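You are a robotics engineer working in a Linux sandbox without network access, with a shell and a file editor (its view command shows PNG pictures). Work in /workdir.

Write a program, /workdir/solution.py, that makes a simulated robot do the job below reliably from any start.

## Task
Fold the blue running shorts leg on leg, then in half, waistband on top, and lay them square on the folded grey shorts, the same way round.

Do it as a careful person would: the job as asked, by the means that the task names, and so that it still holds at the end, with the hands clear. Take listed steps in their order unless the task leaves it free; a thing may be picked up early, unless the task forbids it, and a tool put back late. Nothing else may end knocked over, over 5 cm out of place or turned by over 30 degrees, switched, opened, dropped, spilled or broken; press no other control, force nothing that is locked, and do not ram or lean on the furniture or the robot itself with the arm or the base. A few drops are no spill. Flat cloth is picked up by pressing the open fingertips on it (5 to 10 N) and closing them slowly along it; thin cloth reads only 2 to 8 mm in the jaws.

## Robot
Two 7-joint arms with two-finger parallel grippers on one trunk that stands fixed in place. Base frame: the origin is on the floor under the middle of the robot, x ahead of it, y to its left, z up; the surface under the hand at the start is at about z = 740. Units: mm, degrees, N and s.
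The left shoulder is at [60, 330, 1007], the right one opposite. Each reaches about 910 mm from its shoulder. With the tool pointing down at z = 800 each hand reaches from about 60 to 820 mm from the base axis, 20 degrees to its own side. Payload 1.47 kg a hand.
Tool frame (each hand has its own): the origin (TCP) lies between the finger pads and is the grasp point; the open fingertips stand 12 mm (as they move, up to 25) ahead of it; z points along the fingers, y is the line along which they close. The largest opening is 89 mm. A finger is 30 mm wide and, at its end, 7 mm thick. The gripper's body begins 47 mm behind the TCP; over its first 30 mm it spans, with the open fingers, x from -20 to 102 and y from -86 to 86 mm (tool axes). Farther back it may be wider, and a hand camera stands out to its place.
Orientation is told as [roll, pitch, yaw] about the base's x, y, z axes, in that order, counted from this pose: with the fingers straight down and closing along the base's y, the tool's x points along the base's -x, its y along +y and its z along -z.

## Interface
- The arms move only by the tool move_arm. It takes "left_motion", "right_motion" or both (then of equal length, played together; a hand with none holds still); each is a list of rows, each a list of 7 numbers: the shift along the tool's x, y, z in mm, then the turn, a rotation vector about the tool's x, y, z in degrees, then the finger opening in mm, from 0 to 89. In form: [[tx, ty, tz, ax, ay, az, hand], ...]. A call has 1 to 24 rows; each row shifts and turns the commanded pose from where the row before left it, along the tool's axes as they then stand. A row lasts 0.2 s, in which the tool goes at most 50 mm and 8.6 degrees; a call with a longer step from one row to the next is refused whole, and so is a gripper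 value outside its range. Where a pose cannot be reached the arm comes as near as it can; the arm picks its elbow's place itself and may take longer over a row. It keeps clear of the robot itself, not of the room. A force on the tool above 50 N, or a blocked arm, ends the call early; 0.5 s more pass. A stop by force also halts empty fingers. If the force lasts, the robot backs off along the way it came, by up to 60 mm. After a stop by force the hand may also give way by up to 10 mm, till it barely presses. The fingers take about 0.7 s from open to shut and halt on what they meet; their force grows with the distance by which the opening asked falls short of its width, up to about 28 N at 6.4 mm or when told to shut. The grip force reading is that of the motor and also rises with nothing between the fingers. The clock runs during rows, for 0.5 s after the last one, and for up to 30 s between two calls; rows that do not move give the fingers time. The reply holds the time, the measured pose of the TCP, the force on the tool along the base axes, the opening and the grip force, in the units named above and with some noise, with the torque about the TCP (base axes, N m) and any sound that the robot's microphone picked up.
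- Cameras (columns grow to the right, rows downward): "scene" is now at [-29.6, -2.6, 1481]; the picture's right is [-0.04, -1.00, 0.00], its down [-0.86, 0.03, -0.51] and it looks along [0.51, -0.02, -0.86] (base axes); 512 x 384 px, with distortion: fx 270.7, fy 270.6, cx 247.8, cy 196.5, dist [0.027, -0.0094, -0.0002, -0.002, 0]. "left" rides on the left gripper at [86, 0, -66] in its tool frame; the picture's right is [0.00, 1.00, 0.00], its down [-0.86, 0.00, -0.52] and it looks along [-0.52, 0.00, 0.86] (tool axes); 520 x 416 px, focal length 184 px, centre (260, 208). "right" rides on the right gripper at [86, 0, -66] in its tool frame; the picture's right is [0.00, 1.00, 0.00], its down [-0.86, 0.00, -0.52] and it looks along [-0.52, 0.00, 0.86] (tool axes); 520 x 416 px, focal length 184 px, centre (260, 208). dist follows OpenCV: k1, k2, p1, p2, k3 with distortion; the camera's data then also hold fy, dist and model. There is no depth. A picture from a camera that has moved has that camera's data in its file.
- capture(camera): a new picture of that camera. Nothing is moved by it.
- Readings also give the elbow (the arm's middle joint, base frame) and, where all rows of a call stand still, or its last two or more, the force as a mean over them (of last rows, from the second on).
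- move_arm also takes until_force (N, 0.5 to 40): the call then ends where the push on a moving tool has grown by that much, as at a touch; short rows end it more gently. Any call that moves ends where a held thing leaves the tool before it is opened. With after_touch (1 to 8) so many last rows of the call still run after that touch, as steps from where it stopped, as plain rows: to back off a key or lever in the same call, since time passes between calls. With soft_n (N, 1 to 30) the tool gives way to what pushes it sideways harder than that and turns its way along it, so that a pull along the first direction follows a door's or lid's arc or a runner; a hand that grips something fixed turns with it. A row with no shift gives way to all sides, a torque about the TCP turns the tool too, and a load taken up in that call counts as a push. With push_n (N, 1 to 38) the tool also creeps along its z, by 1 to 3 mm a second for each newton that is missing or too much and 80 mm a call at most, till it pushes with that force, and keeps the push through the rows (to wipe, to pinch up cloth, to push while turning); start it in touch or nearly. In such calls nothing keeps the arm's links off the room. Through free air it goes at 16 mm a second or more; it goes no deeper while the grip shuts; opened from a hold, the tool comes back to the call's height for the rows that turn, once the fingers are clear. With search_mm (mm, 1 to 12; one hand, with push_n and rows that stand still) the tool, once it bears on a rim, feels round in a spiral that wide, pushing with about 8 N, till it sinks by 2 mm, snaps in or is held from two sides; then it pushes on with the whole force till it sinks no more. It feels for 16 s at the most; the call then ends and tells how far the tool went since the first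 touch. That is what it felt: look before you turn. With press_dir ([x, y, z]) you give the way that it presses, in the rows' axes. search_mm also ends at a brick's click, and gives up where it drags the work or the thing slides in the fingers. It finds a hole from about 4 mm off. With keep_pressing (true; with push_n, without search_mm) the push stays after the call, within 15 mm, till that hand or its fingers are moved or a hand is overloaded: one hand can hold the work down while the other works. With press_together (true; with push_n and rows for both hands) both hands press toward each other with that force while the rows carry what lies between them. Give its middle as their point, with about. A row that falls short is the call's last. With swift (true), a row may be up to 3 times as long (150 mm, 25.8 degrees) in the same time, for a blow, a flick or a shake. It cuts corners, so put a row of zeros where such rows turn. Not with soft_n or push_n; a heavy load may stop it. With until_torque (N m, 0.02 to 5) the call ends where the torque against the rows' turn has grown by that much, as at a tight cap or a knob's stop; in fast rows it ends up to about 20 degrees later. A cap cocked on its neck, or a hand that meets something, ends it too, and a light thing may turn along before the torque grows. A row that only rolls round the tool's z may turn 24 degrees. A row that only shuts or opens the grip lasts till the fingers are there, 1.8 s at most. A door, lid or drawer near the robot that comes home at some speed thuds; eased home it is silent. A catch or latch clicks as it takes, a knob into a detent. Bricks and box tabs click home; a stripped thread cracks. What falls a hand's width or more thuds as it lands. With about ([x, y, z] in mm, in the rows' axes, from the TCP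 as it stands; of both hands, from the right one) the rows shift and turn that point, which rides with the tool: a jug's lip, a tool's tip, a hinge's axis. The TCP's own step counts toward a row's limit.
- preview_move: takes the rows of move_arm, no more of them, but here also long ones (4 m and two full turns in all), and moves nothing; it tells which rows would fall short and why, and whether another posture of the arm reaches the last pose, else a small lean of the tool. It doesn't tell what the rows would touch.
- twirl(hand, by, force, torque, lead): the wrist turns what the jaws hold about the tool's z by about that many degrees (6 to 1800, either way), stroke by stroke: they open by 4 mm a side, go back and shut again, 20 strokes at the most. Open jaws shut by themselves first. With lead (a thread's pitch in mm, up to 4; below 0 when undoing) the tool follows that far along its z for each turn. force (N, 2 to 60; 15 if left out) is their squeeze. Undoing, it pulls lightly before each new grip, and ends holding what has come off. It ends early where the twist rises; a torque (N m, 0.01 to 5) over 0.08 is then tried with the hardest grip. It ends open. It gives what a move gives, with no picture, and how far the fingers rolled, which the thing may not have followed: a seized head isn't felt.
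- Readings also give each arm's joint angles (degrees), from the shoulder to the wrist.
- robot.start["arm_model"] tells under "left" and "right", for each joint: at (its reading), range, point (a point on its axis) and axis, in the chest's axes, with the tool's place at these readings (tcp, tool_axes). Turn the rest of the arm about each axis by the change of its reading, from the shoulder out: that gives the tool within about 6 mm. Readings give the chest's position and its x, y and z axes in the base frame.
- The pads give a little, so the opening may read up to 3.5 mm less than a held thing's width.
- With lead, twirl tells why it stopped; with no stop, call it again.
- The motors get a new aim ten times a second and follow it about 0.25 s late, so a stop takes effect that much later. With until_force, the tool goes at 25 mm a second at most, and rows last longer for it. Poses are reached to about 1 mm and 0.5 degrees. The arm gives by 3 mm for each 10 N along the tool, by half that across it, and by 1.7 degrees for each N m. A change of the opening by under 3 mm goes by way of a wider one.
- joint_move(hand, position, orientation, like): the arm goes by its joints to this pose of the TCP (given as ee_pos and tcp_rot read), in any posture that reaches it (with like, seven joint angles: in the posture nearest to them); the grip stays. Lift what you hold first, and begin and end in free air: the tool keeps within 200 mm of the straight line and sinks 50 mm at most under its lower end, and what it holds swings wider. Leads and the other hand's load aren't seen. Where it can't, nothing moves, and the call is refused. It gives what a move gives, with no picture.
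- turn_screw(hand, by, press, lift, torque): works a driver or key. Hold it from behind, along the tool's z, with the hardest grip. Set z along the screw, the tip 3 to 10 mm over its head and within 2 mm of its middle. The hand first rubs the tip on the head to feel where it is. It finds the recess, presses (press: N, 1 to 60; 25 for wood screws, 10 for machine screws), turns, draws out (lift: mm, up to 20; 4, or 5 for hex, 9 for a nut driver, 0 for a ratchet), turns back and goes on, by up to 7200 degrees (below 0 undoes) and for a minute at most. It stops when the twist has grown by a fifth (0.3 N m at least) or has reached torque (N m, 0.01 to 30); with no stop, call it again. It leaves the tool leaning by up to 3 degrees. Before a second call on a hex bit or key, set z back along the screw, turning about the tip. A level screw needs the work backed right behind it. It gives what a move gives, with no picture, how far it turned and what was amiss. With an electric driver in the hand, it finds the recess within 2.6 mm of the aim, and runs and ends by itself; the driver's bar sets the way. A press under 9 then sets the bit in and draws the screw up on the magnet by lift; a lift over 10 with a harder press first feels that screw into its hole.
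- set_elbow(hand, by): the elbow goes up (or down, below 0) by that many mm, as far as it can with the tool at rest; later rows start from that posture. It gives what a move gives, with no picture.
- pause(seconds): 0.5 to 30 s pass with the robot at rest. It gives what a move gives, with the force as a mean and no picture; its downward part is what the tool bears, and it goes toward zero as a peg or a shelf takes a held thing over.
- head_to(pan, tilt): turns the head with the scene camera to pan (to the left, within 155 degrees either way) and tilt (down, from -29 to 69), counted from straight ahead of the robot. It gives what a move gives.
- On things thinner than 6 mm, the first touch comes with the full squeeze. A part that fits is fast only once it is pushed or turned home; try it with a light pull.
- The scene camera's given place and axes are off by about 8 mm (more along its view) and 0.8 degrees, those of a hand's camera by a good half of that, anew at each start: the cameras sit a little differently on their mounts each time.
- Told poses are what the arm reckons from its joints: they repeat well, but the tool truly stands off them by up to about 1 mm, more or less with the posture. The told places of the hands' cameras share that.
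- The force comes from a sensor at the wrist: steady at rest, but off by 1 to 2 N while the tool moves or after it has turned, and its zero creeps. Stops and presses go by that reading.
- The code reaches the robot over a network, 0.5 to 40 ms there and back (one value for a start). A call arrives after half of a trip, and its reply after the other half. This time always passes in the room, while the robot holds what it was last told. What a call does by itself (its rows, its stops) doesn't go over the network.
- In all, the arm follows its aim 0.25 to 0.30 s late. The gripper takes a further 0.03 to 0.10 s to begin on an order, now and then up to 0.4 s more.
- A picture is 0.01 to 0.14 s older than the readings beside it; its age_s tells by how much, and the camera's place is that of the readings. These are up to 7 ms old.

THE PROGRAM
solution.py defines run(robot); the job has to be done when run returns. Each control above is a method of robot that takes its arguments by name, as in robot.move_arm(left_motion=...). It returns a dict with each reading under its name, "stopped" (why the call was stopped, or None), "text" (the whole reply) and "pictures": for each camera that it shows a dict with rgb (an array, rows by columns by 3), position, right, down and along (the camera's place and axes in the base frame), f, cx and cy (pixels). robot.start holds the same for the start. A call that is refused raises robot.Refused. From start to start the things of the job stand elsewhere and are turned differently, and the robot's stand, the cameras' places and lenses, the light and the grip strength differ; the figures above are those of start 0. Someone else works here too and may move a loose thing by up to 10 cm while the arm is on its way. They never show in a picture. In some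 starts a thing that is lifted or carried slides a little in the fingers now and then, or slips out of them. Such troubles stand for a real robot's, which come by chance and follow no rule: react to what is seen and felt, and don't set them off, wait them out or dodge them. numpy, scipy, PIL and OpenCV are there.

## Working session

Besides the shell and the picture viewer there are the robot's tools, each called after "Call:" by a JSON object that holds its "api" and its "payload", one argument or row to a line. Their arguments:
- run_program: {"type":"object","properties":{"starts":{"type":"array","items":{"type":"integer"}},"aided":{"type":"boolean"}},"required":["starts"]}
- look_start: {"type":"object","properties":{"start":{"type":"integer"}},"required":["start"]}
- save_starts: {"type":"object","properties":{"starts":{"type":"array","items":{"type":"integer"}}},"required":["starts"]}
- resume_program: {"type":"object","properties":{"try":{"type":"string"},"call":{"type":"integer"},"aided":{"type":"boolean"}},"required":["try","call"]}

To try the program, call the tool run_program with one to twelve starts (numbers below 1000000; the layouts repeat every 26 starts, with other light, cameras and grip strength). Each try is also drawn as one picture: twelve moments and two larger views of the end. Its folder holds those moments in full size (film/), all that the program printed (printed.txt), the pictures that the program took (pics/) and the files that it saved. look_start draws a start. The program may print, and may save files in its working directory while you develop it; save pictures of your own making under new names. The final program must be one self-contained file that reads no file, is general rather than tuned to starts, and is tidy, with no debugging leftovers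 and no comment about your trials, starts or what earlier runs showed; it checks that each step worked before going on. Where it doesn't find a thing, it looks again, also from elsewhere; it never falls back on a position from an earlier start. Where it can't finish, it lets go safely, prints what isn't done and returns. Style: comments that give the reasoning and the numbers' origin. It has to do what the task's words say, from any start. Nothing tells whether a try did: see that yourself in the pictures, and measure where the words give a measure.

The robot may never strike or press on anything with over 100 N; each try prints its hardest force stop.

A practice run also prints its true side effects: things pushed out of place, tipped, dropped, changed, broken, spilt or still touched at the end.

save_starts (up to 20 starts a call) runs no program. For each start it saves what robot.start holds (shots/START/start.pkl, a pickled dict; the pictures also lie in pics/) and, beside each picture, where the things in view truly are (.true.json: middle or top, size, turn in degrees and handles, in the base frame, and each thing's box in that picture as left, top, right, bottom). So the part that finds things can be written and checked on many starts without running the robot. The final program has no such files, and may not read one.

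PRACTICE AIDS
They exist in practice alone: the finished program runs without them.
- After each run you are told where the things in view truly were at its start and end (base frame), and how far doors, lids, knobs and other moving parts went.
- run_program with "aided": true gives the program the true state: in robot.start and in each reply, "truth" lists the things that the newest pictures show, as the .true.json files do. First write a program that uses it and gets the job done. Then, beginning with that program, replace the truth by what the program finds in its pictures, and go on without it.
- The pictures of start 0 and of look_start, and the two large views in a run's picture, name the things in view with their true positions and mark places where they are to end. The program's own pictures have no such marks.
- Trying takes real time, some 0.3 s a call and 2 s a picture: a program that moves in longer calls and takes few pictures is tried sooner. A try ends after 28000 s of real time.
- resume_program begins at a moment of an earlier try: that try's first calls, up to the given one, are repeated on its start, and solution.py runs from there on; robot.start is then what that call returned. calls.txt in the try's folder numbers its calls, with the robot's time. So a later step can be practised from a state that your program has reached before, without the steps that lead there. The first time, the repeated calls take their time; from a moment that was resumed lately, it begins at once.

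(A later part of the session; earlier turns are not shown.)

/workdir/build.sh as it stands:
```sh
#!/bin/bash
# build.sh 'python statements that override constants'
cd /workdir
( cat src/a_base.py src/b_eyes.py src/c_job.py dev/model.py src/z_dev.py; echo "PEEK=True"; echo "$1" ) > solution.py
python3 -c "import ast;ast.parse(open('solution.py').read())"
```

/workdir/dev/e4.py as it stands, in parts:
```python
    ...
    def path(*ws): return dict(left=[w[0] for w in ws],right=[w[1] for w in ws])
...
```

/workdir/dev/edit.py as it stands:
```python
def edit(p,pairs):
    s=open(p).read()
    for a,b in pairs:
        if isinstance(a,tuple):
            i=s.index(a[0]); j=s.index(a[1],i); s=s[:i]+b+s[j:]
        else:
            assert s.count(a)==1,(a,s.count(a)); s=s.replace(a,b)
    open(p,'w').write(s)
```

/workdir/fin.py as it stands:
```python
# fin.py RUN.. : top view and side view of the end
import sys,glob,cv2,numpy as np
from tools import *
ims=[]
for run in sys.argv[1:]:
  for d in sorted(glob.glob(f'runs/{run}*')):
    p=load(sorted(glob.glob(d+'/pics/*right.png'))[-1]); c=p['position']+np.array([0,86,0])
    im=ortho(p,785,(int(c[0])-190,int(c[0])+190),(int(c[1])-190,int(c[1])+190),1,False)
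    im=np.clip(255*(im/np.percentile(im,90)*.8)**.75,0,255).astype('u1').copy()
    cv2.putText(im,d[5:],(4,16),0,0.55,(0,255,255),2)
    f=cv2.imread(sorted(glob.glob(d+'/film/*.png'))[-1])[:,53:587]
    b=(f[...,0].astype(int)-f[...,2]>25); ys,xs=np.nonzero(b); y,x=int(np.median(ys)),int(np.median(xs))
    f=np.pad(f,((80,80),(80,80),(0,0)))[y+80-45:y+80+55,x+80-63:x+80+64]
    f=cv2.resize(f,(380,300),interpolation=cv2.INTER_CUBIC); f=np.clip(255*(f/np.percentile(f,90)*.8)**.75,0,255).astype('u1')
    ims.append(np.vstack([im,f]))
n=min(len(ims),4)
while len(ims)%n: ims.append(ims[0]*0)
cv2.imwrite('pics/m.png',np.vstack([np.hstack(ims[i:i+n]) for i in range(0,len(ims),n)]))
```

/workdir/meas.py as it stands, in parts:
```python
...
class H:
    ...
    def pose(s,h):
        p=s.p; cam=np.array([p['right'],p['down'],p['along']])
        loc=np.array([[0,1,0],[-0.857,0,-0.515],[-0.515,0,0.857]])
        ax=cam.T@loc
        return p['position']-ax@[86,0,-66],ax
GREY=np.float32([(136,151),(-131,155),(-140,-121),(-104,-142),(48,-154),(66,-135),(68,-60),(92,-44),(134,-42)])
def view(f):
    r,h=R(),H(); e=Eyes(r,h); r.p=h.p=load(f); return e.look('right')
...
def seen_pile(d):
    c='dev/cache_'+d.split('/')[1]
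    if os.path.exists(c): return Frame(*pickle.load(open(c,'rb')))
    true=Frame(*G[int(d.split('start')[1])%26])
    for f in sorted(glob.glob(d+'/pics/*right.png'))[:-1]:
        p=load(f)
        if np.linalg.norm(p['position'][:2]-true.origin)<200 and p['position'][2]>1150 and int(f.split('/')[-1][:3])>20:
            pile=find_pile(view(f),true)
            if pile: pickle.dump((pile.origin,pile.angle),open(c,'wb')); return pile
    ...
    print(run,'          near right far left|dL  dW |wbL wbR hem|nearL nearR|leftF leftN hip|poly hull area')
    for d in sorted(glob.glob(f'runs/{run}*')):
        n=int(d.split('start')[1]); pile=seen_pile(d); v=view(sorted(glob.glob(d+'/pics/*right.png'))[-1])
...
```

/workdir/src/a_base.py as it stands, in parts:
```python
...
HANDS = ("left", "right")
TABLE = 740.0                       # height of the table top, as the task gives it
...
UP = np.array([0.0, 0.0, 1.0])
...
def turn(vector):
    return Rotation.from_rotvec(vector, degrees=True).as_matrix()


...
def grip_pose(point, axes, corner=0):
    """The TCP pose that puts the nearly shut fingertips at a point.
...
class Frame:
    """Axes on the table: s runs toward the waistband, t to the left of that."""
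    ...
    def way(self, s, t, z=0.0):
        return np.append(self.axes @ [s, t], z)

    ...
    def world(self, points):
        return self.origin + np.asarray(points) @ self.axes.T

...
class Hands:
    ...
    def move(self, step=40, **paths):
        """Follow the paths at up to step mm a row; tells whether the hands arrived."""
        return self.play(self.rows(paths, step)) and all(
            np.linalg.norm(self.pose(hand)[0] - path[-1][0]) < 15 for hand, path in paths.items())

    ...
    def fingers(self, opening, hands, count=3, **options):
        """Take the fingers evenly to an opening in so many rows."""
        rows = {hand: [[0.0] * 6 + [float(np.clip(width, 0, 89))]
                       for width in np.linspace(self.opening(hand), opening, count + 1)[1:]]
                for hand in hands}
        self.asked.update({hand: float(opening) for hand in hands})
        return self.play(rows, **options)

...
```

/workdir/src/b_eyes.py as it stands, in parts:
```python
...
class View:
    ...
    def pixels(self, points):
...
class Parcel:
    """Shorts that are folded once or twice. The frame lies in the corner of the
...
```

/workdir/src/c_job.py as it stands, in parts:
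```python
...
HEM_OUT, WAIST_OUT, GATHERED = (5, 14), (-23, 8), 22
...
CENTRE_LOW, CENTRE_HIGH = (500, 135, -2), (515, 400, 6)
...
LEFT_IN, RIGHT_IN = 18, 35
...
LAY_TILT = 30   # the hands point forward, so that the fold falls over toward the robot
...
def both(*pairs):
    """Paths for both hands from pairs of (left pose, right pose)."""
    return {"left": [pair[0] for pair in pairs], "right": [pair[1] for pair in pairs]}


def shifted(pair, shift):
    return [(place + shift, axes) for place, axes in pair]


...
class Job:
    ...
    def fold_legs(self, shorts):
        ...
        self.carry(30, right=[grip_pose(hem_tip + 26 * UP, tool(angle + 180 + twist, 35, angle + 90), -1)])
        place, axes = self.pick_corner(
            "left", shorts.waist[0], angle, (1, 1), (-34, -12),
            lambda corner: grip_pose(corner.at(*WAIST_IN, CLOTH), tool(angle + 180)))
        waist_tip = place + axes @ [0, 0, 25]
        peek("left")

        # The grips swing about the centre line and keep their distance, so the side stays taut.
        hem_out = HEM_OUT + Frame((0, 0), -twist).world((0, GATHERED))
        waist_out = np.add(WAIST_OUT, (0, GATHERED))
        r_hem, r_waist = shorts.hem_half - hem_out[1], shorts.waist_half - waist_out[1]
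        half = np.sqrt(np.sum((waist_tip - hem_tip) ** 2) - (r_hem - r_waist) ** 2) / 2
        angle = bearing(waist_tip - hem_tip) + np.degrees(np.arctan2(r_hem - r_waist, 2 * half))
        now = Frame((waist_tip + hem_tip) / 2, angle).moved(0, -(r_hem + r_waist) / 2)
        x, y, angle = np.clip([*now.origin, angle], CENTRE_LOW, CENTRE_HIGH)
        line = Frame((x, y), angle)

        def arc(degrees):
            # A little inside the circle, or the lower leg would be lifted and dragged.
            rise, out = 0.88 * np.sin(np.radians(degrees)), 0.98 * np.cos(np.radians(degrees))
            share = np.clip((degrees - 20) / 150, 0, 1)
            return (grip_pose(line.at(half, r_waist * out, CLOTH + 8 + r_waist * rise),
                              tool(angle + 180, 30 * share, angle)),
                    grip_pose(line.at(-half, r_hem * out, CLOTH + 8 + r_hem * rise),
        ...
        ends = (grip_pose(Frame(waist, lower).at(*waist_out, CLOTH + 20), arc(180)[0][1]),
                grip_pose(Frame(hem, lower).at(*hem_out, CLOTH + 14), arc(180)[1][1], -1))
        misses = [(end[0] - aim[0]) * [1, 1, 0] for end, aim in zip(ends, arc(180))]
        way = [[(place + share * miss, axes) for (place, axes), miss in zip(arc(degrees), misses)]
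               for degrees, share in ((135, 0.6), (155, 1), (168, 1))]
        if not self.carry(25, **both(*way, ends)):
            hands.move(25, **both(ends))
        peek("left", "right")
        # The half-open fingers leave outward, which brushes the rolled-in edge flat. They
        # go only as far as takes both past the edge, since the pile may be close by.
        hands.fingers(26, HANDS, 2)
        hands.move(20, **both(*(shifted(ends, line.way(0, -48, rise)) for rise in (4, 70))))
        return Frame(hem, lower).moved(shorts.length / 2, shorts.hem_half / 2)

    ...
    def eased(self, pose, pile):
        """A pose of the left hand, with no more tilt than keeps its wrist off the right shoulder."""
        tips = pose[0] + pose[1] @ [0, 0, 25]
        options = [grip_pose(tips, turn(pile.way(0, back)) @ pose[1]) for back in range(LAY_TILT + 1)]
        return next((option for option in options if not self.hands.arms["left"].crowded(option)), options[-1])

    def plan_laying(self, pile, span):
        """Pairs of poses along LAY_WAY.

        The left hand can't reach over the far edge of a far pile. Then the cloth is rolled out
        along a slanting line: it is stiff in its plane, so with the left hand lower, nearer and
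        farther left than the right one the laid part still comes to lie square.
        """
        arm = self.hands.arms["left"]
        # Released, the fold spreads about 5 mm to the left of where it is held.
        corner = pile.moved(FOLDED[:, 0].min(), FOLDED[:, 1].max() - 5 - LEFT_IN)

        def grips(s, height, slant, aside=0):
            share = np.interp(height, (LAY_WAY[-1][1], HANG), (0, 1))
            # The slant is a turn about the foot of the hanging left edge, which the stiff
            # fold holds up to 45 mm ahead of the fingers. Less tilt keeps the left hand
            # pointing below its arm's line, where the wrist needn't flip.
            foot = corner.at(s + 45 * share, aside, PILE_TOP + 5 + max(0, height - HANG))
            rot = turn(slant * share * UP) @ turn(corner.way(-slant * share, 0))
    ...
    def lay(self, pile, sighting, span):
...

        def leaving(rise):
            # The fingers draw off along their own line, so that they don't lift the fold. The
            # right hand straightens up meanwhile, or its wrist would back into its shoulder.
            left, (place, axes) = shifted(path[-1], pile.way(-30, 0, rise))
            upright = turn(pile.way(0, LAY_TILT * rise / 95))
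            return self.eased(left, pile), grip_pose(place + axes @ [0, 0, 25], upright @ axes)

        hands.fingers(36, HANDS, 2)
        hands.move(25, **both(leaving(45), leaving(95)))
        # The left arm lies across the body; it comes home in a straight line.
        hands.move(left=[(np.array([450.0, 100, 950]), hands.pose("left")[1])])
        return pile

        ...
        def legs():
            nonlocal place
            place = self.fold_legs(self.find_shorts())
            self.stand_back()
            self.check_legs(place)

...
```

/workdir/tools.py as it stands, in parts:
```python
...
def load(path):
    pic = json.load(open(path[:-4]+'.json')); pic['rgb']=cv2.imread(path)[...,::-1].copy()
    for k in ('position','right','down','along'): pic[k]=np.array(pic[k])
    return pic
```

Call:
{"api": "run_program", "payload": {
  "starts": [424,453,437,430,421,433,434,420,426,413,414,415],
  "aided": true
}}

```text
start 424: the program ran to its end; ended at 128 s after 70 calls; force stops 0; side effects: none; picture: runs/033_start424/film.png
truly, at the start (base frame, mm): blue running shorts middle [503.0, 110.0, 743.0], its own corners (two of the hem, then the upper outer ends) [[254.0, 419.0, 746.0], [276.0, -215.0, 746.0], [751.0, -80.0, 747.0], [737.0, 312.0, 751.0]], the middle of its top edge [745.0, 118.0, 742.0], 100% lying open; folded grey shorts middle [408.0, -393.0, 764.0], turned -90.0 degrees; folded black shorts middle [402.0, -387.0, 748.0], turned -93.0 degrees
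truly, at the end (base frame, mm): blue running shorts middle [399.0, -377.0, 781.0], its own corners (two of the hem, then the upper outer ends) [[457.0, -550.0, 773.0], [492.0, -525.0, 776.0], [543.0, -428.0, 772.0], [538.0, -448.0, 788.0]], the middle of its top edge [546.0, -259.0, 795.0], 31% lying open; folded grey shorts middle [411.0, -400.0, 764.0], turned -89.0 degrees; folded black shorts middle [402.0, -387.0, 748.0], turned -93.0 degrees

start 453: the program ran to its end; ended at 134 s after 70 calls; force stops 0; side effects: none; picture: runs/033_start453/film.png
truly, at the start (base frame, mm): blue running shorts middle [503.0, 110.0, 743.0], its own corners (two of the hem, then the upper outer ends) [[254.0, 419.0, 746.0], [276.0, -215.0, 746.0], [751.0, -80.0, 747.0], [737.0, 313.0, 751.0]], the middle of its top edge [745.0, 118.0, 742.0], 100% lying open; folded grey shorts middle [494.0, -437.0, 764.0], turned -73.0 degrees; folded black shorts middle [487.0, -433.0, 748.0], turned -76.0 degrees
truly, at the end (base frame, mm): blue running shorts middle [475.0, -426.0, 781.0], its own corners (two of the hem, then the upper outer ends) [[591.0, -570.0, 768.0], [609.0, -538.0, 776.0], [631.0, -429.0, 774.0], [630.0, -449.0, 790.0]], the middle of its top edge [580.0, -268.0, 798.0], 32% lying open; folded grey shorts middle [494.0, -437.0, 764.0], turned -73.0 degrees; folded black shorts middle [487.0, -433.0, 748.0], turned -76.0 degrees

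start 437: the program ran to its end; ended at 130 s after 70 calls; force stops 0; side effects: none; picture: runs/033_start437/film.png
truly, at the start (base frame, mm): blue running shorts middle [503.0, 110.0, 743.0], its own corners (two of the hem, then the upper outer ends) [[254.0, 419.0, 746.0], [276.0, -215.0, 746.0], [751.0, -80.0, 747.0], [737.0, 312.0, 751.0]], the middle of its top edge [745.0, 118.0, 742.0], 100% lying open
truly, at the end (base frame, mm): blue running shorts middle [396.0, -383.0, 781.0], its own corners (two of the hem, then the upper outer ends) [[451.0, -539.0, 773.0], [482.0, -545.0, 789.0], [552.0, -419.0, 775.0], [542.0, -441.0, 783.0]], the middle of its top edge [541.0, -253.0, 796.0], 32% lying open; folded grey shorts middle [409.0, -404.0, 764.0], turned -90.0 degrees; folded black shorts middle [403.0, -398.0, 748.0], turned -93.0 degrees

start 430: the program ran to its end; ended at 136 s after 70 calls; force stops 0; side effects: none; picture: runs/033_start430/film.png
truly, at the start (base frame, mm): blue running shorts middle [503.0, 60.0, 743.0], its own corners (two of the hem, then the upper outer ends) [[254.0, 369.0, 746.0], [276.0, -265.0, 746.0], [751.0, -130.0, 747.0], [737.0, 262.0, 751.0]], the middle of its top edge [745.0, 68.0, 742.0], 100% lying open; folded grey shorts middle [495.0, -484.0, 764.0], turned -85.0 degrees; folded black shorts middle [488.0, -479.0, 748.0], turned -87.0 degrees
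truly, at the end (base frame, mm): blue running shorts middle [476.0, -466.0, 781.0], its own corners (two of the hem, then the upper outer ends) [[554.0, -620.0, 773.0], [572.0, -627.0, 776.0], [638.0, -499.0, 775.0], [630.0, -504.0, 790.0]], the middle of its top edge [612.0, -317.0, 791.0], 31% lying open; folded grey shorts middle [495.0, -484.0, 764.0], turned -85.0 degrees; folded black shorts middle [488.0, -479.0, 748.0], turned -87.0 degrees

start 421: the program ran to its end; ended at 142 s after 70 calls; force stops 0; side effects: none; picture: runs/033_start421/film.png
truly, at the start (base frame, mm): blue running shorts middle [503.0, -40.0, 743.0], its own corners (two of the hem, then the upper outer ends) [[254.0, 269.0, 746.0], [276.0, -365.0, 746.0], [751.0, -230.0, 747.0], [737.0, 162.0, 751.0]], the middle of its top edge [745.0, -32.0, 742.0], 100% lying open; folded grey shorts middle [425.0, -569.0, 764.0], turned -75.0 degrees; folded black shorts middle [418.0, -565.0, 748.0], turned -77.0 degrees
truly, at the end (base frame, mm): blue running shorts middle [398.0, -558.0, 781.0], its own corners (two of the hem, then the upper outer ends) [[509.0, -714.0, 767.0], [520.0, -695.0, 777.0], [556.0, -560.0, 775.0], [557.0, -569.0, 786.0]], the middle of its top edge [503.0, -389.0, 791.0], 32% lying open; folded grey shorts middle [425.0, -569.0, 764.0], turned -75.0 degrees; folded black shorts middle [418.0, -565.0, 748.0], turned -78.0 degrees

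start 433: the program ran to its end; ended at 142 s after 71 calls; force stops 0; side effects: none; picture: runs/033_start433/film.png
truly, at the start (base frame, mm): blue running shorts middle [503.0, 10.0, 743.0], its own corners (two of the hem, then the upper outer ends) [[254.0, 319.0, 746.0], [276.0, -315.0, 746.0], [751.0, -180.0, 747.0], [737.0, 212.0, 751.0]], the middle of its top edge [745.0, 18.0, 742.0], 100% lying open
truly, at the end (base frame, mm): blue running shorts middle [404.0, -513.0, 781.0], its own corners (two of the hem, then the upper outer ends) [[490.0, -663.0, 774.0], [509.0, -672.0, 780.0], [558.0, -555.0, 774.0], [554.0, -550.0, 792.0]], the middle of its top edge [534.0, -366.0, 788.0], 31% lying open; folded grey shorts middle [417.0, -522.0, 764.0], turned -82.0 degrees; folded black shorts middle [410.0, -518.0, 748.0], turned -85.0 degrees

start 434: the program ran to its end; ended at 134 s after 70 calls; force stops 0; side effects: none; picture: runs/033_start434/film.png
truly, at the start (base frame, mm): blue running shorts middle [503.0, 10.0, 743.0], its own corners (two of the hem, then the upper outer ends) [[254.0, 319.0, 746.0], [276.0, -315.0, 746.0], [751.0, -180.0, 747.0], [737.0, 212.0, 751.0]], the middle of its top edge [745.0, 18.0, 742.0], 100% lying open; folded grey shorts middle [472.0, -523.0, 764.0], turned -71.0 degrees; folded black shorts middle [464.0, -520.0, 748.0], turned -74.0 degrees
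truly, at the end (base frame, mm): blue running shorts middle [453.0, -514.0, 782.0], its own corners (two of the hem, then the upper outer ends) [[572.0, -636.0, 773.0], [590.0, -637.0, 771.0], [614.0, -521.0, 776.0], [607.0, -521.0, 793.0]], the middle of its top edge [552.0, -343.0, 789.0], 31% lying open; folded grey shorts middle [471.0, -523.0, 764.0], turned -71.0 degrees; folded black shorts middle [464.0, -520.0, 748.0], turned -74.0 degrees

start 420: the program ran to its end; ended at 139 s after 70 calls; force stops 0; side effects: none; picture: runs/033_start420/film.png
truly, at the start (base frame, mm): blue running shorts middle [503.0, 10.0, 743.0], its own corners (two of the hem, then the upper outer ends) [[254.0, 319.0, 746.0], [276.0, -315.0, 746.0], [751.0, -180.0, 747.0], [737.0, 213.0, 751.0]], the middle of its top edge [745.0, 18.0, 742.0], 100% lying open; folded grey shorts middle [442.0, -521.0, 764.0], turned -75.0 degrees; folded black shorts middle [435.0, -517.0, 748.0], turned -78.0 degrees
truly, at the end (base frame, mm): blue running shorts middle [424.0, -510.0, 780.0], its own corners (two of the hem, then the upper outer ends) [[530.0, -662.0, 775.0], [546.0, -643.0, 784.0], [586.0, -506.0, 774.0], [580.0, -528.0, 783.0]], the middle of its top edge [534.0, -349.0, 797.0], 32% lying open; folded grey shorts middle [442.0, -521.0, 764.0], turned -75.0 degrees; folded black shorts middle [435.0, -517.0, 748.0], turned -78.0 degrees

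start 426: the program ran to its end; ended at 135 s after 70 calls; force stops 0; side effects: none; picture: runs/033_start426/film.png
truly, at the start (base frame, mm): blue running shorts middle [503.0, 10.0, 743.0], its own corners (two of the hem, then the upper outer ends) [[254.0, 319.0, 746.0], [276.0, -315.0, 746.0], [751.0, -180.0, 747.0], [737.0, 213.0, 751.0]], the middle of its top edge [745.0, 18.0, 742.0], 100% lying open; folded grey shorts middle [399.0, -505.0, 764.0], turned -94.0 degrees; folded black shorts middle [393.0, -499.0, 748.0], turned -96.0 degrees
truly, at the end (base frame, mm): blue running shorts middle [386.0, -487.0, 781.0], its own corners (two of the hem, then the upper outer ends) [[437.0, -671.0, 766.0], [459.0, -656.0, 774.0], [540.0, -538.0, 773.0], [530.0, -552.0, 786.0]], the middle of its top edge [541.0, -366.0, 796.0], 32% lying open; folded grey shorts middle [399.0, -505.0, 764.0], turned -94.0 degrees; folded black shorts middle [393.0, -499.0, 748.0], turned -96.0 degrees

start 413: the program ran to its end; ended at 136 s after 70 calls; force stops 0; side effects: none; picture: runs/033_start413/film.png
truly, at the start (base frame, mm): blue running shorts middle [503.0, 10.0, 743.0], its own corners (two of the hem, then the upper outer ends) [[254.0, 319.0, 746.0], [276.0, -315.0, 746.0], [751.0, -180.0, 747.0], [737.0, 212.0, 751.0]], the middle of its top edge [745.0, 18.0, 742.0], 100% lying open; folded grey shorts middle [403.0, -515.0, 764.0], turned -91.0 degrees; folded black shorts middle [397.0, -509.0, 748.0], turned -94.0 degrees
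truly, at the end (base frame, mm): blue running shorts middle [387.0, -499.0, 780.0], its own corners (two of the hem, then the upper outer ends) [[447.0, -677.0, 768.0], [466.0, -657.0, 776.0], [542.0, -549.0, 774.0], [536.0, -565.0, 783.0]], the middle of its top edge [543.0, -380.0, 795.0], 32% lying open; folded grey shorts middle [403.0, -515.0, 764.0], turned -91.0 degrees; folded black shorts middle [397.0, -509.0, 748.0], turned -94.0 degrees

start 414: the program ran to its end; ended at 141 s after 70 calls; force stops 0; side effects: none; picture: runs/033_start414/film.png
truly, at the start (base frame, mm): blue running shorts middle [503.0, -40.0, 743.0], its own corners (two of the hem, then the upper outer ends) [[254.0, 269.0, 746.0], [276.0, -365.0, 746.0], [751.0, -230.0, 747.0], [737.0, 162.0, 751.0]], the middle of its top edge [745.0, -32.0, 742.0], 100% lying open; folded grey shorts middle [483.0, -581.0, 764.0], turned -94.0 degrees; folded black shorts middle [478.0, -575.0, 748.0], turned -96.0 degrees
truly, at the end (base frame, mm): blue running shorts middle [468.0, -563.0, 781.0], its own corners (two of the hem, then the upper outer ends) [[519.0, -719.0, 773.0], [555.0, -720.0, 775.0], [615.0, -623.0, 774.0], [611.0, -631.0, 785.0]], the middle of its top edge [623.0, -444.0, 792.0], 32% lying open; folded grey shorts middle [483.0, -581.0, 764.0], turned -94.0 degrees; folded black shorts middle [478.0, -575.0, 748.0], turned -96.0 degrees

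start 415: the program ran to its end; ended at 137 s after 70 calls; force stops 0; side effects: none; picture: runs/033_start415/film.png
truly, at the start (base frame, mm): blue running shorts middle [503.0, 10.0, 743.0], its own corners (two of the hem, then the upper outer ends) [[254.0, 319.0, 746.0], [276.0, -315.0, 746.0], [751.0, -180.0, 747.0], [737.0, 212.0, 751.0]], the middle of its top edge [745.0, 18.0, 742.0], 100% lying open; folded grey shorts middle [449.0, -485.0, 764.0], turned -89.0 degrees; folded black shorts middle [443.0, -480.0, 748.0], turned -91.0 degrees
truly, at the end (base frame, mm): blue running shorts middle [435.0, -468.0, 781.0], its own corners (two of the hem, then the upper outer ends) [[499.0, -641.0, 772.0], [520.0, -631.0, 777.0], [592.0, -509.0, 772.0], [582.0, -522.0, 793.0]], the middle of its top edge [578.0, -334.0, 796.0], 32% lying open; folded grey shorts middle [449.0, -485.0, 764.0], turned -89.0 degrees; folded black shorts middle [443.0, -480.0, 748.0], turned -91.0 degrees
```

```bash
cd /workdir; python3 meas.py 033; python3 fin.py 033; grep -E 'meet|blocked|out of reach' runs/033*/log.txt | sed -E 's/F\[[^]]*\]//g; s/(left|right) hand out of reach, approached as far as the arm can://; s/move_arm +[0-9]+s//' | cut -c10-300; grep -B3 -E '^ +G ' runs/033_start424/log.txt | grep -v ' T ' | sed -E 's/F\[[^]]*\]//g' | cut -c1-200
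```

```text
033           near right far left|dL  dW |wbL wbR hem|nearL nearR|leftF leftN hip|poly hull area
art413  23     6    0    8   -5    2   -5    6   10   14   -3   12   -1  -15   -2   14   10   73 [403, -515] -1
art414  24    -0    6   -0   -5    0  -11   -6    2   22   -9    4   -1  -11    4   21   11   73 [483.0, -581.0] -4
art415  25    -0   -0    2    1    2    1   -4    4    6   -9   -0    1    1   -4    8    8   73 [449.0, -485.0] 1
art420   4    -0   -6    0   -3    0    3   -4    2    6   -9   -0    1   -7   -0    9    9   75 [442.0, -521.0] 15
art421   5    -4   -0   -6    3   -2    3  -12   -4    2  -13   -0    7   -9   10   12   12   72 [425.0, -569.0] 15
art424   8     4   -0   -2   -7   -6   -7   -2   -2   20   -3    4   -7   -7  -12   20   10   72 [408.0, -393.0] 0
art426  10     2   -4    4   -3    2    1    0    6    6   -5    2    1   -5   -0    9    9   74 [399.0, -505.0] -4
art430  14    -4    2    0   -1    4   -3   -4    2    0  -13   -2    3   -3    4   12   12   73 [495.0, -484.0] 5
art433  17     2   -4    4   -9    2   -5    4    0   12   -1    2  -13   -9   -8   20   20   71 [417, -522] 8
art434  18    -2    6   -2   -5    0  -11   -2   -2   16  -11    4   -5   -5   -4   16   14   72 [472.0, -523.0] 19
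art437  21    -0    4    2    7    2    3   -2    4   12   -1    2   11    1    4   12   11   74 [409.0, -404.0] 0
art453  11    -0   -2   -2   -5   -2   -3   -2   -4   16   -9    4   -7   -5  -12   16    8   73 [494.0, -437.0] 17
mean           0    0    1   -3    0   -3   -2    2   11   -7    3   -1   -6   -2   14   11   73
sd             3    4    3    4    3    5    4    4    7    4    3    6    4    6    4    3    1
start420/log.txt:63  t 126.1 l [270, -421, 860] [-23, 50, 87]  o36.0 q[91, 52, -17, 89, 21, -12, -18] r [330, -651, 855] [-17, 0, 104]  o36.0 q[-14, -3, -41, 142, 23, 37, 2] stops so far: 1 stopped in row 5 (left hand): the arm was blocked (arm near the other arm); the commanded pose is now
start433/log.txt:63  t 128.8 l [254, -399, 873] [-40, 44, 66]  o35.9 q[91, 48, -10, 93, 44, -19, -58] r [293, -628, 892] [-5, 0, 97]  o36.5 q[-102, -19, 47, 144, 25, 50, 10]  row 5 (row 5: the arm would meet the other arm; short by 15.0 mm and 0.0 degrees) 
start433/log.txt:64  t 129.5 l [257, -392, 874] [-40, 44, 66]  o35.9 q[90, 47, -8, 95, 43, -21, -58]  row 1 (row 1: the arm would meet the other arm; short by 31.0 mm and 0.0 degrees)
start433/log.txt:65  t 130.3 l [257, -392, 874] [-40, 44, 66]  o35.9 q[90, 47, -8, 95, 43, -21, -58]  row 1 (row 1: the arm would meet the other arm; short by 33.0 mm and 0.0 degrees)
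start453/log.txt:63  t 121.7 l [312, -343, 885] [-43, 43, 73]  o35.6 q[94, 44, -17, 102, 50, -23, -57] r [384, -560, 884] [-8, 0, 106]  o36.4 q[-16, -11, -22, 144, 4, 41, 34] stops so far: 1 stopped in row 6 (left hand): the arm was blocked (arm near the other arm); the commanded pose is no
1 joint_move  2s t 3.2 l [480, 480, 1000] [0, 0, 180]  o88.7 q[-16, -6, -4, 118, 0, 68, -19] 
      G [408, -393, 764] 0
--
28 move_arm  9s t 51.5 l [716, -70, 853] [0, 30, -177]  o25.6 q[41, 53, -9, 66, -18, 39, 52] r [315, -218, 850] [0, 0, 144]  o25.9 q[13, -28, 12, 164, 8, 44, 54] 
      G [411, -400, 764] 1
```

View /workdir/pics/m.png

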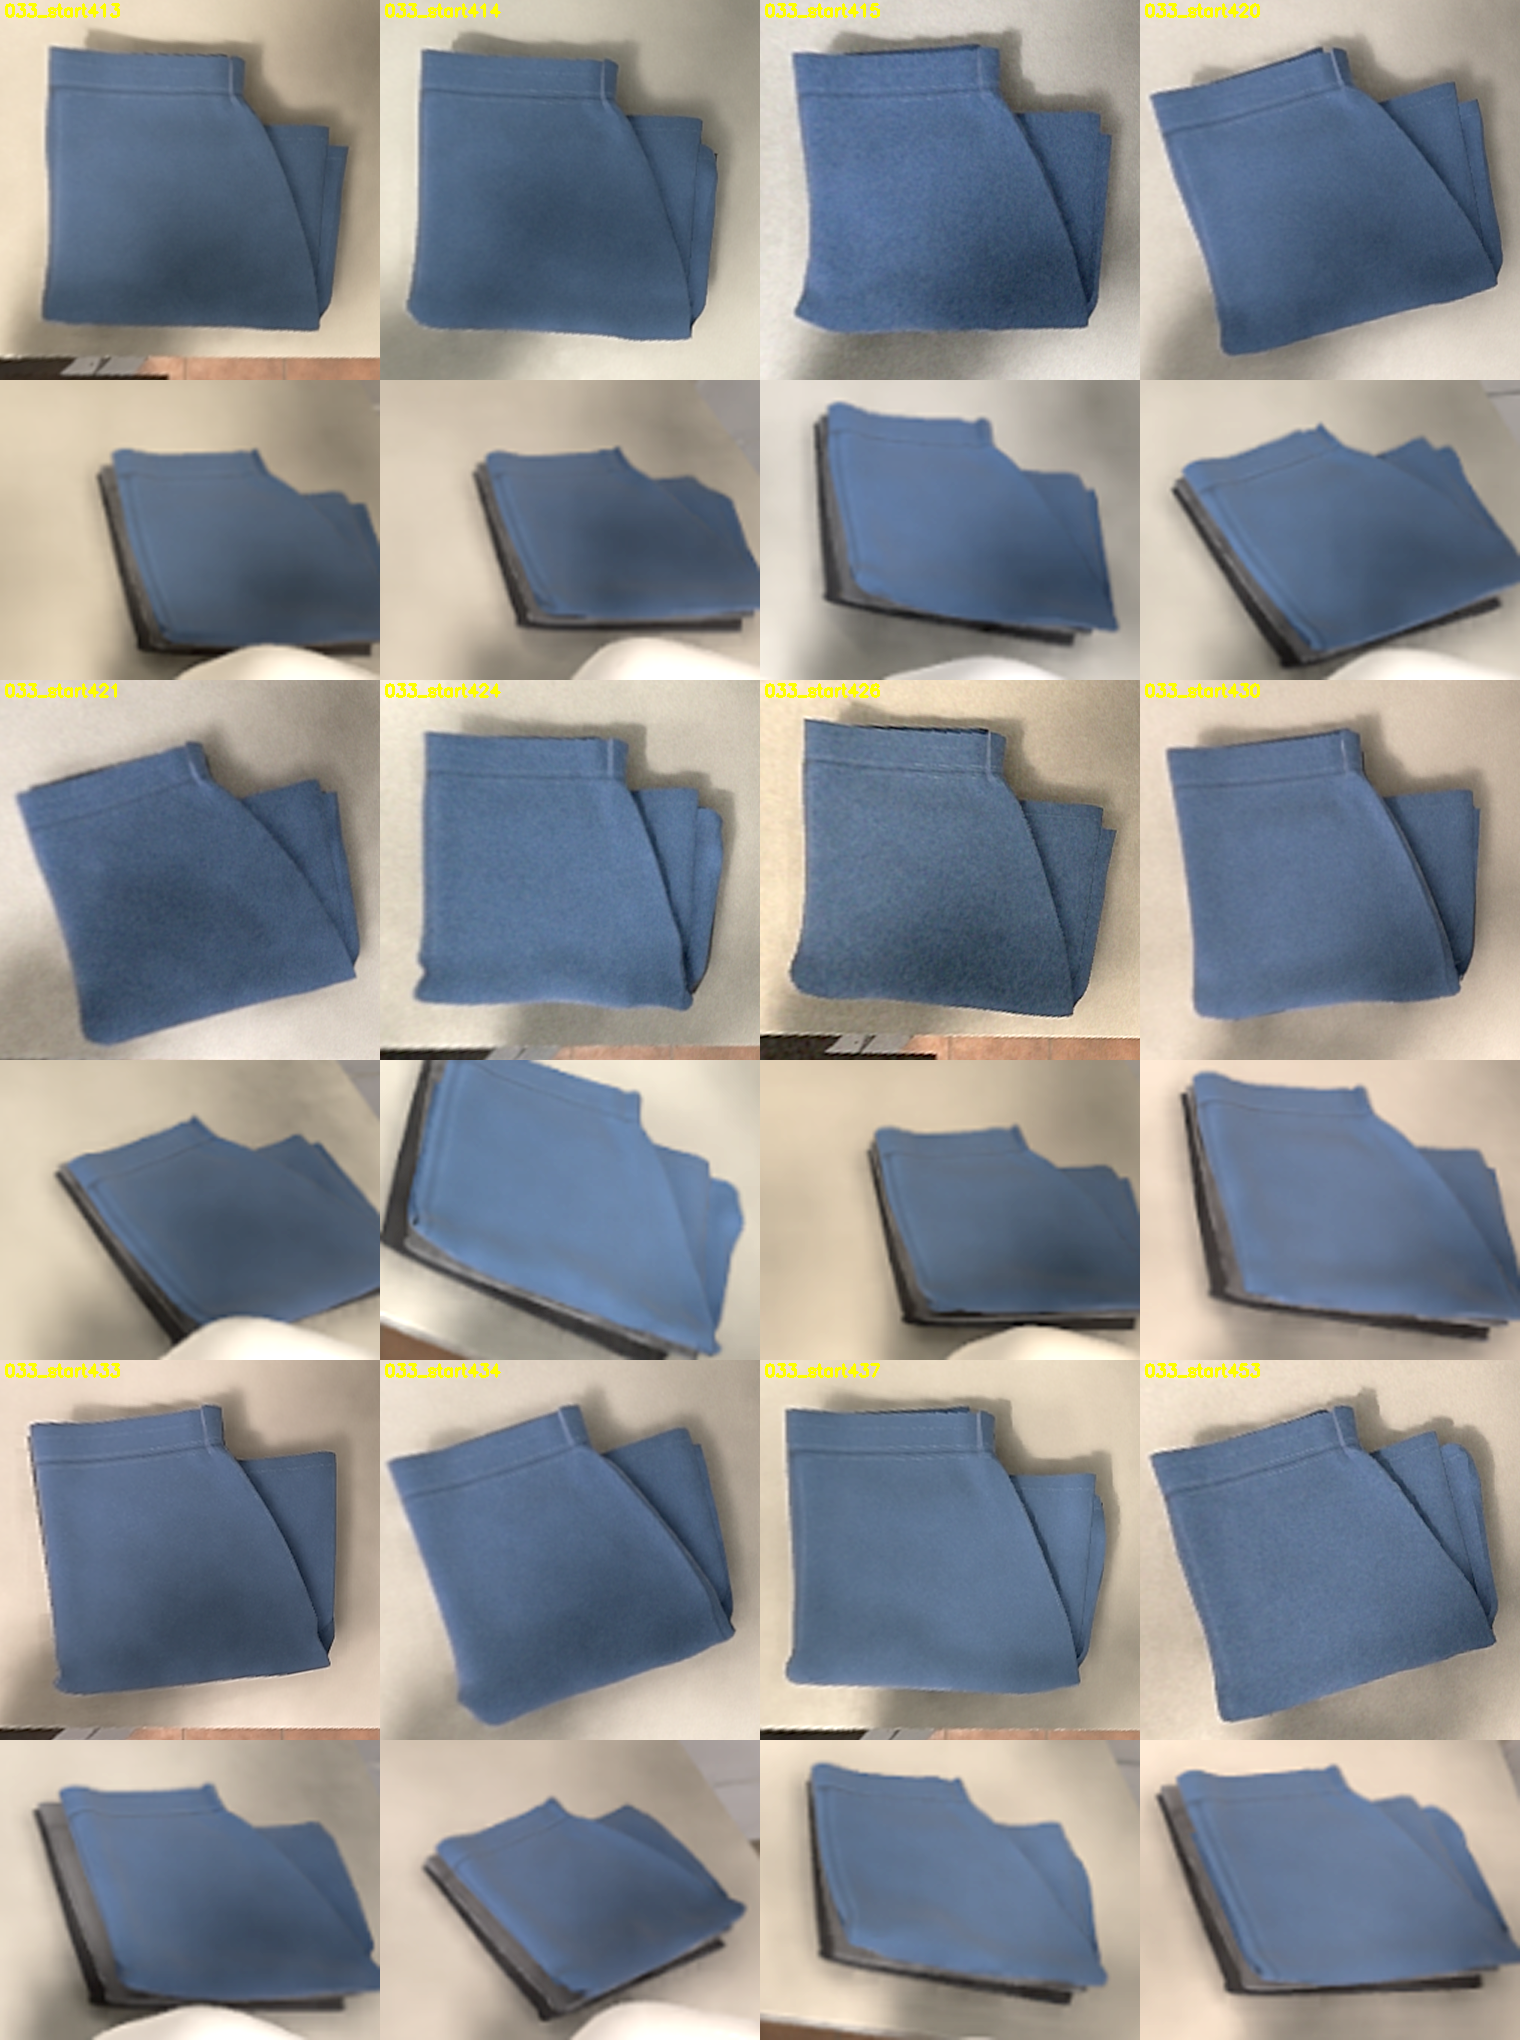

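```bash
cd /workdir; python3 - <<'EOF'
import sys; sys.path.insert(0,'dev')
from edit import edit
edit('src/c_job.py',[
("""        hem_out = HEM_OUT + Frame((0, 0), -twist).world((0, GATHERED))
""","""        hem_jaws = Frame((0, 0), -twist)   # turned over, the right hand's twist is mirrored
        hem_out = HEM_OUT + hem_jaws.world((0, GATHERED))
"""),
("""        x, y, angle = np.clip([*now.origin, angle], CENTRE_LOW, CENTRE_HIGH)
""","""        # At least 40 mm to the left, which makes room for the fingers beside the pile.
        x, y, angle = np.clip([*(now.origin + (0, 40)), angle], CENTRE_LOW, CENTRE_HIGH)
"""),
(("        # The half-open fingers leave outward","        return Frame(hem, lower)"),"""        # The half-open fingers leave outward along their jaws' line, which brushes the rolled-in
        # edge flat. They go only as far as takes both past the edge.
        hands.fingers(26, HANDS, 2)
        outward = line.way(0, -48), line.way(*hem_jaws.world((0, -48)))
        hands.move(20, **both(*([(place + out + rise * UP, axes) for (place, axes), out in zip(ends, outward)]
                                for rise in (4, 70))))
"""),
("spreads about 5 mm","spreads about 3 mm"),("FOLDED[:, 1].max() - 5 - LEFT_IN","FOLDED[:, 1].max() - 3 - LEFT_IN"),
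(("        def leaving(rise)","        # The left arm lies across"),'''        def leaving(ahead, rise):
            # The right hand straightens up meanwhile, or its wrist would back into its shoulder.
            left, (place, axes) = shifted(path[-1], pile.way(ahead, 0, rise))
            upright = turn(pile.way(0, LAY_TILT * rise / 110))
            return self.eased(left, pile), grip_pose(place + axes @ [0, 0, 25], upright @ axes)

        # The fingers draw off along their own line, so that they don't lift the fold; once
        # clear of it they go up and ahead, where the arms have more room.
        hands.fingers(36, HANDS, 2)
        hands.move(25, **both(leaving(-26, 42), leaving(20, 110)))
'''),
])
EOF
./build.sh 'PEEK=False; LOUD=()'
```

```text
(no output)
```

Call:
{"api": "run_program", "payload": {
  "starts": [450,479,463,476,459,446,447,435,418,456],
  "aided": true
}}

```text
start 450: the program ran to its end; ended at 129 s after 70 calls; force stops 0; side effects: none; picture: runs/034_start450/film.png
truly, at the start (base frame, mm): blue running shorts middle [503.0, 110.0, 743.0], its own corners (two of the hem, then the upper outer ends) [[254.0, 419.0, 746.0], [276.0, -215.0, 746.0], [751.0, -80.0, 747.0], [737.0, 312.0, 751.0]], the middle of its top edge [745.0, 118.0, 742.0], 100% lying open; folded grey shorts middle [408.0, -393.0, 764.0], turned -90.0 degrees; folded black shorts middle [402.0, -387.0, 748.0], turned -93.0 degrees
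truly, at the end (base frame, mm): blue running shorts middle [396.0, -374.0, 781.0], its own corners (two of the hem, then the upper outer ends) [[460.0, -548.0, 771.0], [482.0, -530.0, 781.0], [552.0, -412.0, 773.0], [542.0, -437.0, 783.0]], the middle of its top edge [544.0, -251.0, 796.0], 32% lying open; folded grey shorts middle [408.0, -393.0, 764.0], turned -90.0 degrees; folded black shorts middle [402.0, -387.0, 748.0], turned -93.0 degrees

start 479: the program ran to its end; ended at 139 s after 70 calls; force stops 0; side effects: none; picture: runs/034_start479/film.png
truly, at the start (base frame, mm): blue running shorts middle [503.0, 110.0, 743.0], its own corners (two of the hem, then the upper outer ends) [[254.0, 419.0, 746.0], [276.0, -215.0, 746.0], [751.0, -80.0, 747.0], [737.0, 313.0, 751.0]], the middle of its top edge [745.0, 118.0, 742.0], 100% lying open; folded grey shorts middle [494.0, -437.0, 764.0], turned -73.0 degrees
truly, at the end (base frame, mm): blue running shorts middle [476.0, -427.0, 781.0], its own corners (two of the hem, then the upper outer ends) [[595.0, -569.0, 767.0], [601.0, -551.0, 781.0], [628.0, -442.0, 774.0], [627.0, -456.0, 791.0]], the middle of its top edge [587.0, -273.0, 796.0], 30% lying open; folded grey shorts middle [494.0, -437.0, 764.0], turned -73.0 degrees; folded black shorts middle [487.0, -433.0, 748.0], turned -76.0 degrees

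start 463: the program ran to its end; ended at 129 s after 70 calls; force stops 0; side effects: none; picture: runs/034_start463/film.png
truly, at the start (base frame, mm): blue running shorts middle [503.0, 110.0, 743.0], its own corners (two of the hem, then the upper outer ends) [[254.0, 419.0, 746.0], [276.0, -215.0, 746.0], [751.0, -80.0, 747.0], [737.0, 312.0, 751.0]], the middle of its top edge [745.0, 118.0, 742.0], 100% lying open; folded grey shorts middle [409.0, -404.0, 764.0], turned -90.0 degrees; folded black shorts middle [403.0, -398.0, 748.0], turned -93.0 degrees
truly, at the end (base frame, mm): blue running shorts middle [395.0, -385.0, 781.0], its own corners (two of the hem, then the upper outer ends) [[468.0, -553.0, 771.0], [481.0, -539.0, 782.0], [545.0, -434.0, 775.0], [534.0, -456.0, 787.0]], the middle of its top edge [546.0, -270.0, 796.0], 31% lying open; folded grey shorts middle [409.0, -404.0, 764.0], turned -90.0 degrees; folded black shorts middle [403.0, -398.0, 748.0], turned -93.0 degrees

start 476: the program ran to its end; ended at 128 s after 70 calls; force stops 0; side effects: none; picture: runs/034_start476/film.png
truly, at the start (base frame, mm): blue running shorts middle [503.0, 110.0, 743.0], its own corners (two of the hem, then the upper outer ends) [[254.0, 419.0, 746.0], [276.0, -215.0, 746.0], [751.0, -80.0, 747.0], [737.0, 313.0, 751.0]], the middle of its top edge [745.0, 118.0, 742.0], 100% lying open; folded grey shorts middle [409.0, -392.0, 764.0], turned -90.0 degrees; folded black shorts middle [402.0, -387.0, 748.0], turned -93.0 degrees
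truly, at the end (base frame, mm): blue running shorts middle [398.0, -373.0, 781.0], its own corners (two of the hem, then the upper outer ends) [[464.0, -548.0, 768.0], [492.0, -519.0, 773.0], [545.0, -423.0, 773.0], [540.0, -440.0, 790.0]], the middle of its top edge [543.0, -253.0, 798.0], 31% lying open; folded grey shorts middle [408.0, -392.0, 764.0], turned -90.0 degrees; folded black shorts middle [402.0, -387.0, 748.0], turned -93.0 degrees

start 459: the program ran to its end; ended at 130 s after 70 calls; force stops 0; side effects: none; picture: runs/034_start459/film.png
truly, at the start (base frame, mm): blue running shorts middle [503.0, 10.0, 743.0], its own corners (two of the hem, then the upper outer ends) [[254.0, 319.0, 746.0], [276.0, -315.0, 746.0], [751.0, -180.0, 747.0], [737.0, 212.0, 751.0]], the middle of its top edge [745.0, 18.0, 742.0], 100% lying open; folded grey shorts middle [417.0, -522.0, 764.0], turned -82.0 degrees; folded black shorts middle [410.0, -518.0, 748.0], turned -85.0 degrees
truly, at the end (base frame, mm): blue running shorts middle [393.0, -502.0, 782.0], its own corners (two of the hem, then the upper outer ends) [[482.0, -650.0, 774.0], [503.0, -645.0, 773.0], [553.0, -533.0, 775.0], [546.0, -538.0, 792.0]], the middle of its top edge [523.0, -352.0, 791.0], 31% lying open; folded grey shorts middle [417.0, -522.0, 764.0], turned -82.0 degrees; folded black shorts middle [410.0, -518.0, 748.0], turned -85.0 degrees

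start 446: the program ran to its end; ended at 138 s after 70 calls; force stops 0; side effects: none; picture: runs/034_start446/film.png
truly, at the start (base frame, mm): blue running shorts middle [503.0, 10.0, 743.0], its own corners (two of the hem, then the upper outer ends) [[254.0, 319.0, 746.0], [276.0, -315.0, 746.0], [751.0, -180.0, 747.0], [737.0, 212.0, 751.0]], the middle of its top edge [745.0, 18.0, 742.0], 100% lying open; folded grey shorts middle [442.0, -521.0, 764.0], turned -75.0 degrees; folded black shorts middle [435.0, -517.0, 748.0], turned -78.0 degrees
truly, at the end (base frame, mm): blue running shorts middle [424.0, -506.0, 781.0], its own corners (two of the hem, then the upper outer ends) [[529.0, -658.0, 778.0], [542.0, -647.0, 787.0], [584.0, -523.0, 774.0], [579.0, -523.0, 789.0]], the middle of its top edge [538.0, -343.0, 793.0], 31% lying open; folded grey shorts middle [442.0, -521.0, 764.0], turned -75.0 degrees; folded black shorts middle [435.0, -517.0, 748.0], turned -78.0 degrees

start 447: the program ran to its end; ended at 143 s after 70 calls; force stops 0; side effects: none; picture: runs/034_start447/film.png
truly, at the start (base frame, mm): blue running shorts middle [503.0, -40.0, 743.0], its own corners (two of the hem, then the upper outer ends) [[254.0, 269.0, 746.0], [276.0, -365.0, 746.0], [751.0, -230.0, 747.0], [737.0, 162.0, 751.0]], the middle of its top edge [745.0, -32.0, 742.0], 100% lying open; folded grey shorts middle [425.0, -569.0, 764.0], turned -75.0 degrees; folded black shorts middle [418.0, -565.0, 748.0], turned -77.0 degrees
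truly, at the end (base frame, mm): blue running shorts middle [401.0, -557.0, 781.0], its own corners (two of the hem, then the upper outer ends) [[511.0, -705.0, 775.0], [531.0, -684.0, 776.0], [559.0, -564.0, 774.0], [560.0, -573.0, 784.0]], the middle of its top edge [511.0, -393.0, 792.0], 32% lying open; folded grey shorts middle [425.0, -569.0, 764.0], turned -75.0 degrees; folded black shorts middle [418.0, -565.0, 748.0], turned -77.0 degrees

start 435: the program ran to its end; ended at 141 s after 70 calls; force stops 0; side effects: none; picture: runs/034_start435/film.png
truly, at the start (base frame, mm): blue running shorts middle [503.0, -90.0, 743.0], its own corners (two of the hem, then the upper outer ends) [[254.0, 219.0, 746.0], [276.0, -415.0, 746.0], [751.0, -280.0, 747.0], [737.0, 113.0, 751.0]], the middle of its top edge [745.0, -82.0, 742.0], 100% lying open; folded grey shorts middle [518.0, -611.0, 764.0], turned -84.0 degrees; folded black shorts middle [512.0, -606.0, 748.0], turned -86.0 degrees
truly, at the end (base frame, mm): blue running shorts middle [507.0, -596.0, 781.0], its own corners (two of the hem, then the upper outer ends) [[584.0, -767.0, 767.0], [605.0, -750.0, 774.0], [670.0, -625.0, 772.0], [657.0, -637.0, 791.0]], the middle of its top edge [637.0, -450.0, 795.0], 32% lying open; folded grey shorts middle [518.0, -611.0, 764.0], turned -84.0 degrees; folded black shorts middle [512.0, -606.0, 748.0], turned -86.0 degrees

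start 418: the program ran to its end; ended at 138 s after 70 calls; force stops 0; side effects: none; picture: runs/034_start418/film.png
truly, at the start (base frame, mm): blue running shorts middle [503.0, 10.0, 743.0], its own corners (two of the hem, then the upper outer ends) [[254.0, 319.0, 746.0], [276.0, -315.0, 746.0], [751.0, -180.0, 747.0], [737.0, 212.0, 751.0]], the middle of its top edge [745.0, 18.0, 742.0], 100% lying open; folded grey shorts middle [557.0, -519.0, 764.0], turned -102.0 degrees; folded black shorts middle [553.0, -512.0, 748.0], turned -105.0 degrees
truly, at the end (base frame, mm): blue running shorts middle [551.0, -498.0, 781.0], its own corners (two of the hem, then the upper outer ends) [[567.0, -684.0, 770.0], [599.0, -671.0, 775.0], [700.0, -573.0, 771.0], [683.0, -583.0, 792.0]], the middle of its top edge [721.0, -399.0, 795.0], 32% lying open; folded grey shorts middle [557.0, -519.0, 764.0], turned -102.0 degrees; folded black shorts middle [553.0, -512.0, 748.0], turned -105.0 degrees

start 456: the program ran to its end; ended at 129 s after 70 calls; force stops 0; side effects: none; picture: runs/034_start456/film.png
truly, at the start (base frame, mm): blue running shorts middle [503.0, 60.0, 743.0], its own corners (two of the hem, then the upper outer ends) [[254.0, 369.0, 746.0], [276.0, -265.0, 746.0], [751.0, -130.0, 747.0], [737.0, 262.0, 751.0]], the middle of its top edge [745.0, 68.0, 742.0], 100% lying open; folded grey shorts middle [495.0, -484.0, 764.0], turned -85.0 degrees; folded black shorts middle [488.0, -479.0, 748.0], turned -87.0 degrees
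truly, at the end (base frame, mm): blue running shorts middle [479.0, -463.0, 782.0], its own corners (two of the hem, then the upper outer ends) [[553.0, -619.0, 773.0], [593.0, -606.0, 775.0], [633.0, -501.0, 775.0], [629.0, -506.0, 789.0]], the middle of its top edge [613.0, -320.0, 791.0], 31% lying open; folded grey shorts middle [495.0, -484.0, 764.0], turned -85.0 degrees; folded black shorts middle [488.0, -479.0, 748.0], turned -87.0 degrees
```

```bash
cd /workdir; python3 meas.py 034; grep -E 'meet|blocked|out of reach' runs/034*/log.txt | sed -E 's/F\[[^]]*\]//g; s/(left|right) hand out of reach, approached as far as the arm can://; s/move_arm +[0-9]+s//' | cut -c10-300
cat > legs.py <<'EOF'
# legs.py RUN.. : the shorts leg on leg, from above
import sys,glob,cv2
from meas import *
ims=[]
for run in sys.argv[1:]:
  for d in sorted(glob.glob(f'runs/{run}*')):
    f=[f for f in sorted(glob.glob(d+'/pics/*right.png')) if load(f)['position'][2]>1150 and int(f.split('/')[-1][:3])>20][0]
    v=view(f); P=Parcel(v,Frame(v.place[:2]+(0,86),2),TABLE+10)
    g=np.stack(np.meshgrid(np.arange(20,-520,-1.5),np.arange(20,-340,-1.5),indexing='ij'),-1)
    u,w=v.pixels(np.dstack([P.frame.world(g),np.full(g.shape[:2],750)]))
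    im=cv2.remap(v.picture['rgb'],u,w,cv2.INTER_CUBIC)[...,::-1]
    im=np.clip(255*(im/np.percentile(im,70)*.7)**.8,0,255).astype('u1').copy()
    cv2.putText(im,d[5:],(4,12),0,0.45,(0,255,255),1); ims.append(im)
n=min(len(ims),6)
while len(ims)%n: ims.append(ims[0]*0)
cv2.imwrite('pics/l.png',np.vstack([np.hstack(ims[i:i+n]) for i in range(0,len(ims),n)]))
EOF
python3 legs.py 034 033_start424 033_start437; python3 fin.py 034
```

```text
034           near right far left|dL  dW |wbL wbR hem|nearL nearR|leftF leftN hip|poly hull area
art418   2     2   -2   12    1   10    3    2   14    6   -1    2    5   -1   -0   14   14   75 [557, -519] -12
art435  19     2   -4    8    1    6    5    2   10    6    1    4    1    1   -4   10   10   74 [518.0, -612.0] 6
art446   4    10    2    6    1   -4   -1    6    6   12    1   10    1    1    4   16   16   72 [442.0, -521.0] 15
art447   5     0    2   -6   -3   -6   -5   -8   -4   12   -9    2    1   -7    6   12    8   72 [425.0, -569.0] 15
art450   8     2    2    4    1    2   -1    0    6   14   -7    4    5   -5   -2   14    8   74 [408.0, -393.0] 0
art456  14    -2    8   -2   -1    0   -9   -2    0   22  -11    6    3   -1    4   22   12   73 [495.0, -484.0] 5
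art459  17   -12    4  -10    9    2    5  -10  -10    0  -21  -10    1    9   -0   20   20   75 [417, -522] 8
art463  21     2    8    2   -1    0   -9    2   -2   10   -7    6   -5   -1  -10   10    6   72 [409.0, -404.0] 0
art476   8     6   -0    0   -3   -6   -3    0    0   22   -1    8   -1   -3   -8   22    8   73 [408.0, -393.0] 0
art479  11     2   -0    0   -3   -2   -3    0   -8    8   -5    2  -13   -3  -18   17   10   71 [494.0, -437.0] 17
mean           1    2    1    0    0   -2   -1    1   11   -6    3   -0   -1   -3   16   11   73
sd             5    4    6    3    5    5    5    7    7    6    5    5    4    7    4    4    1
```

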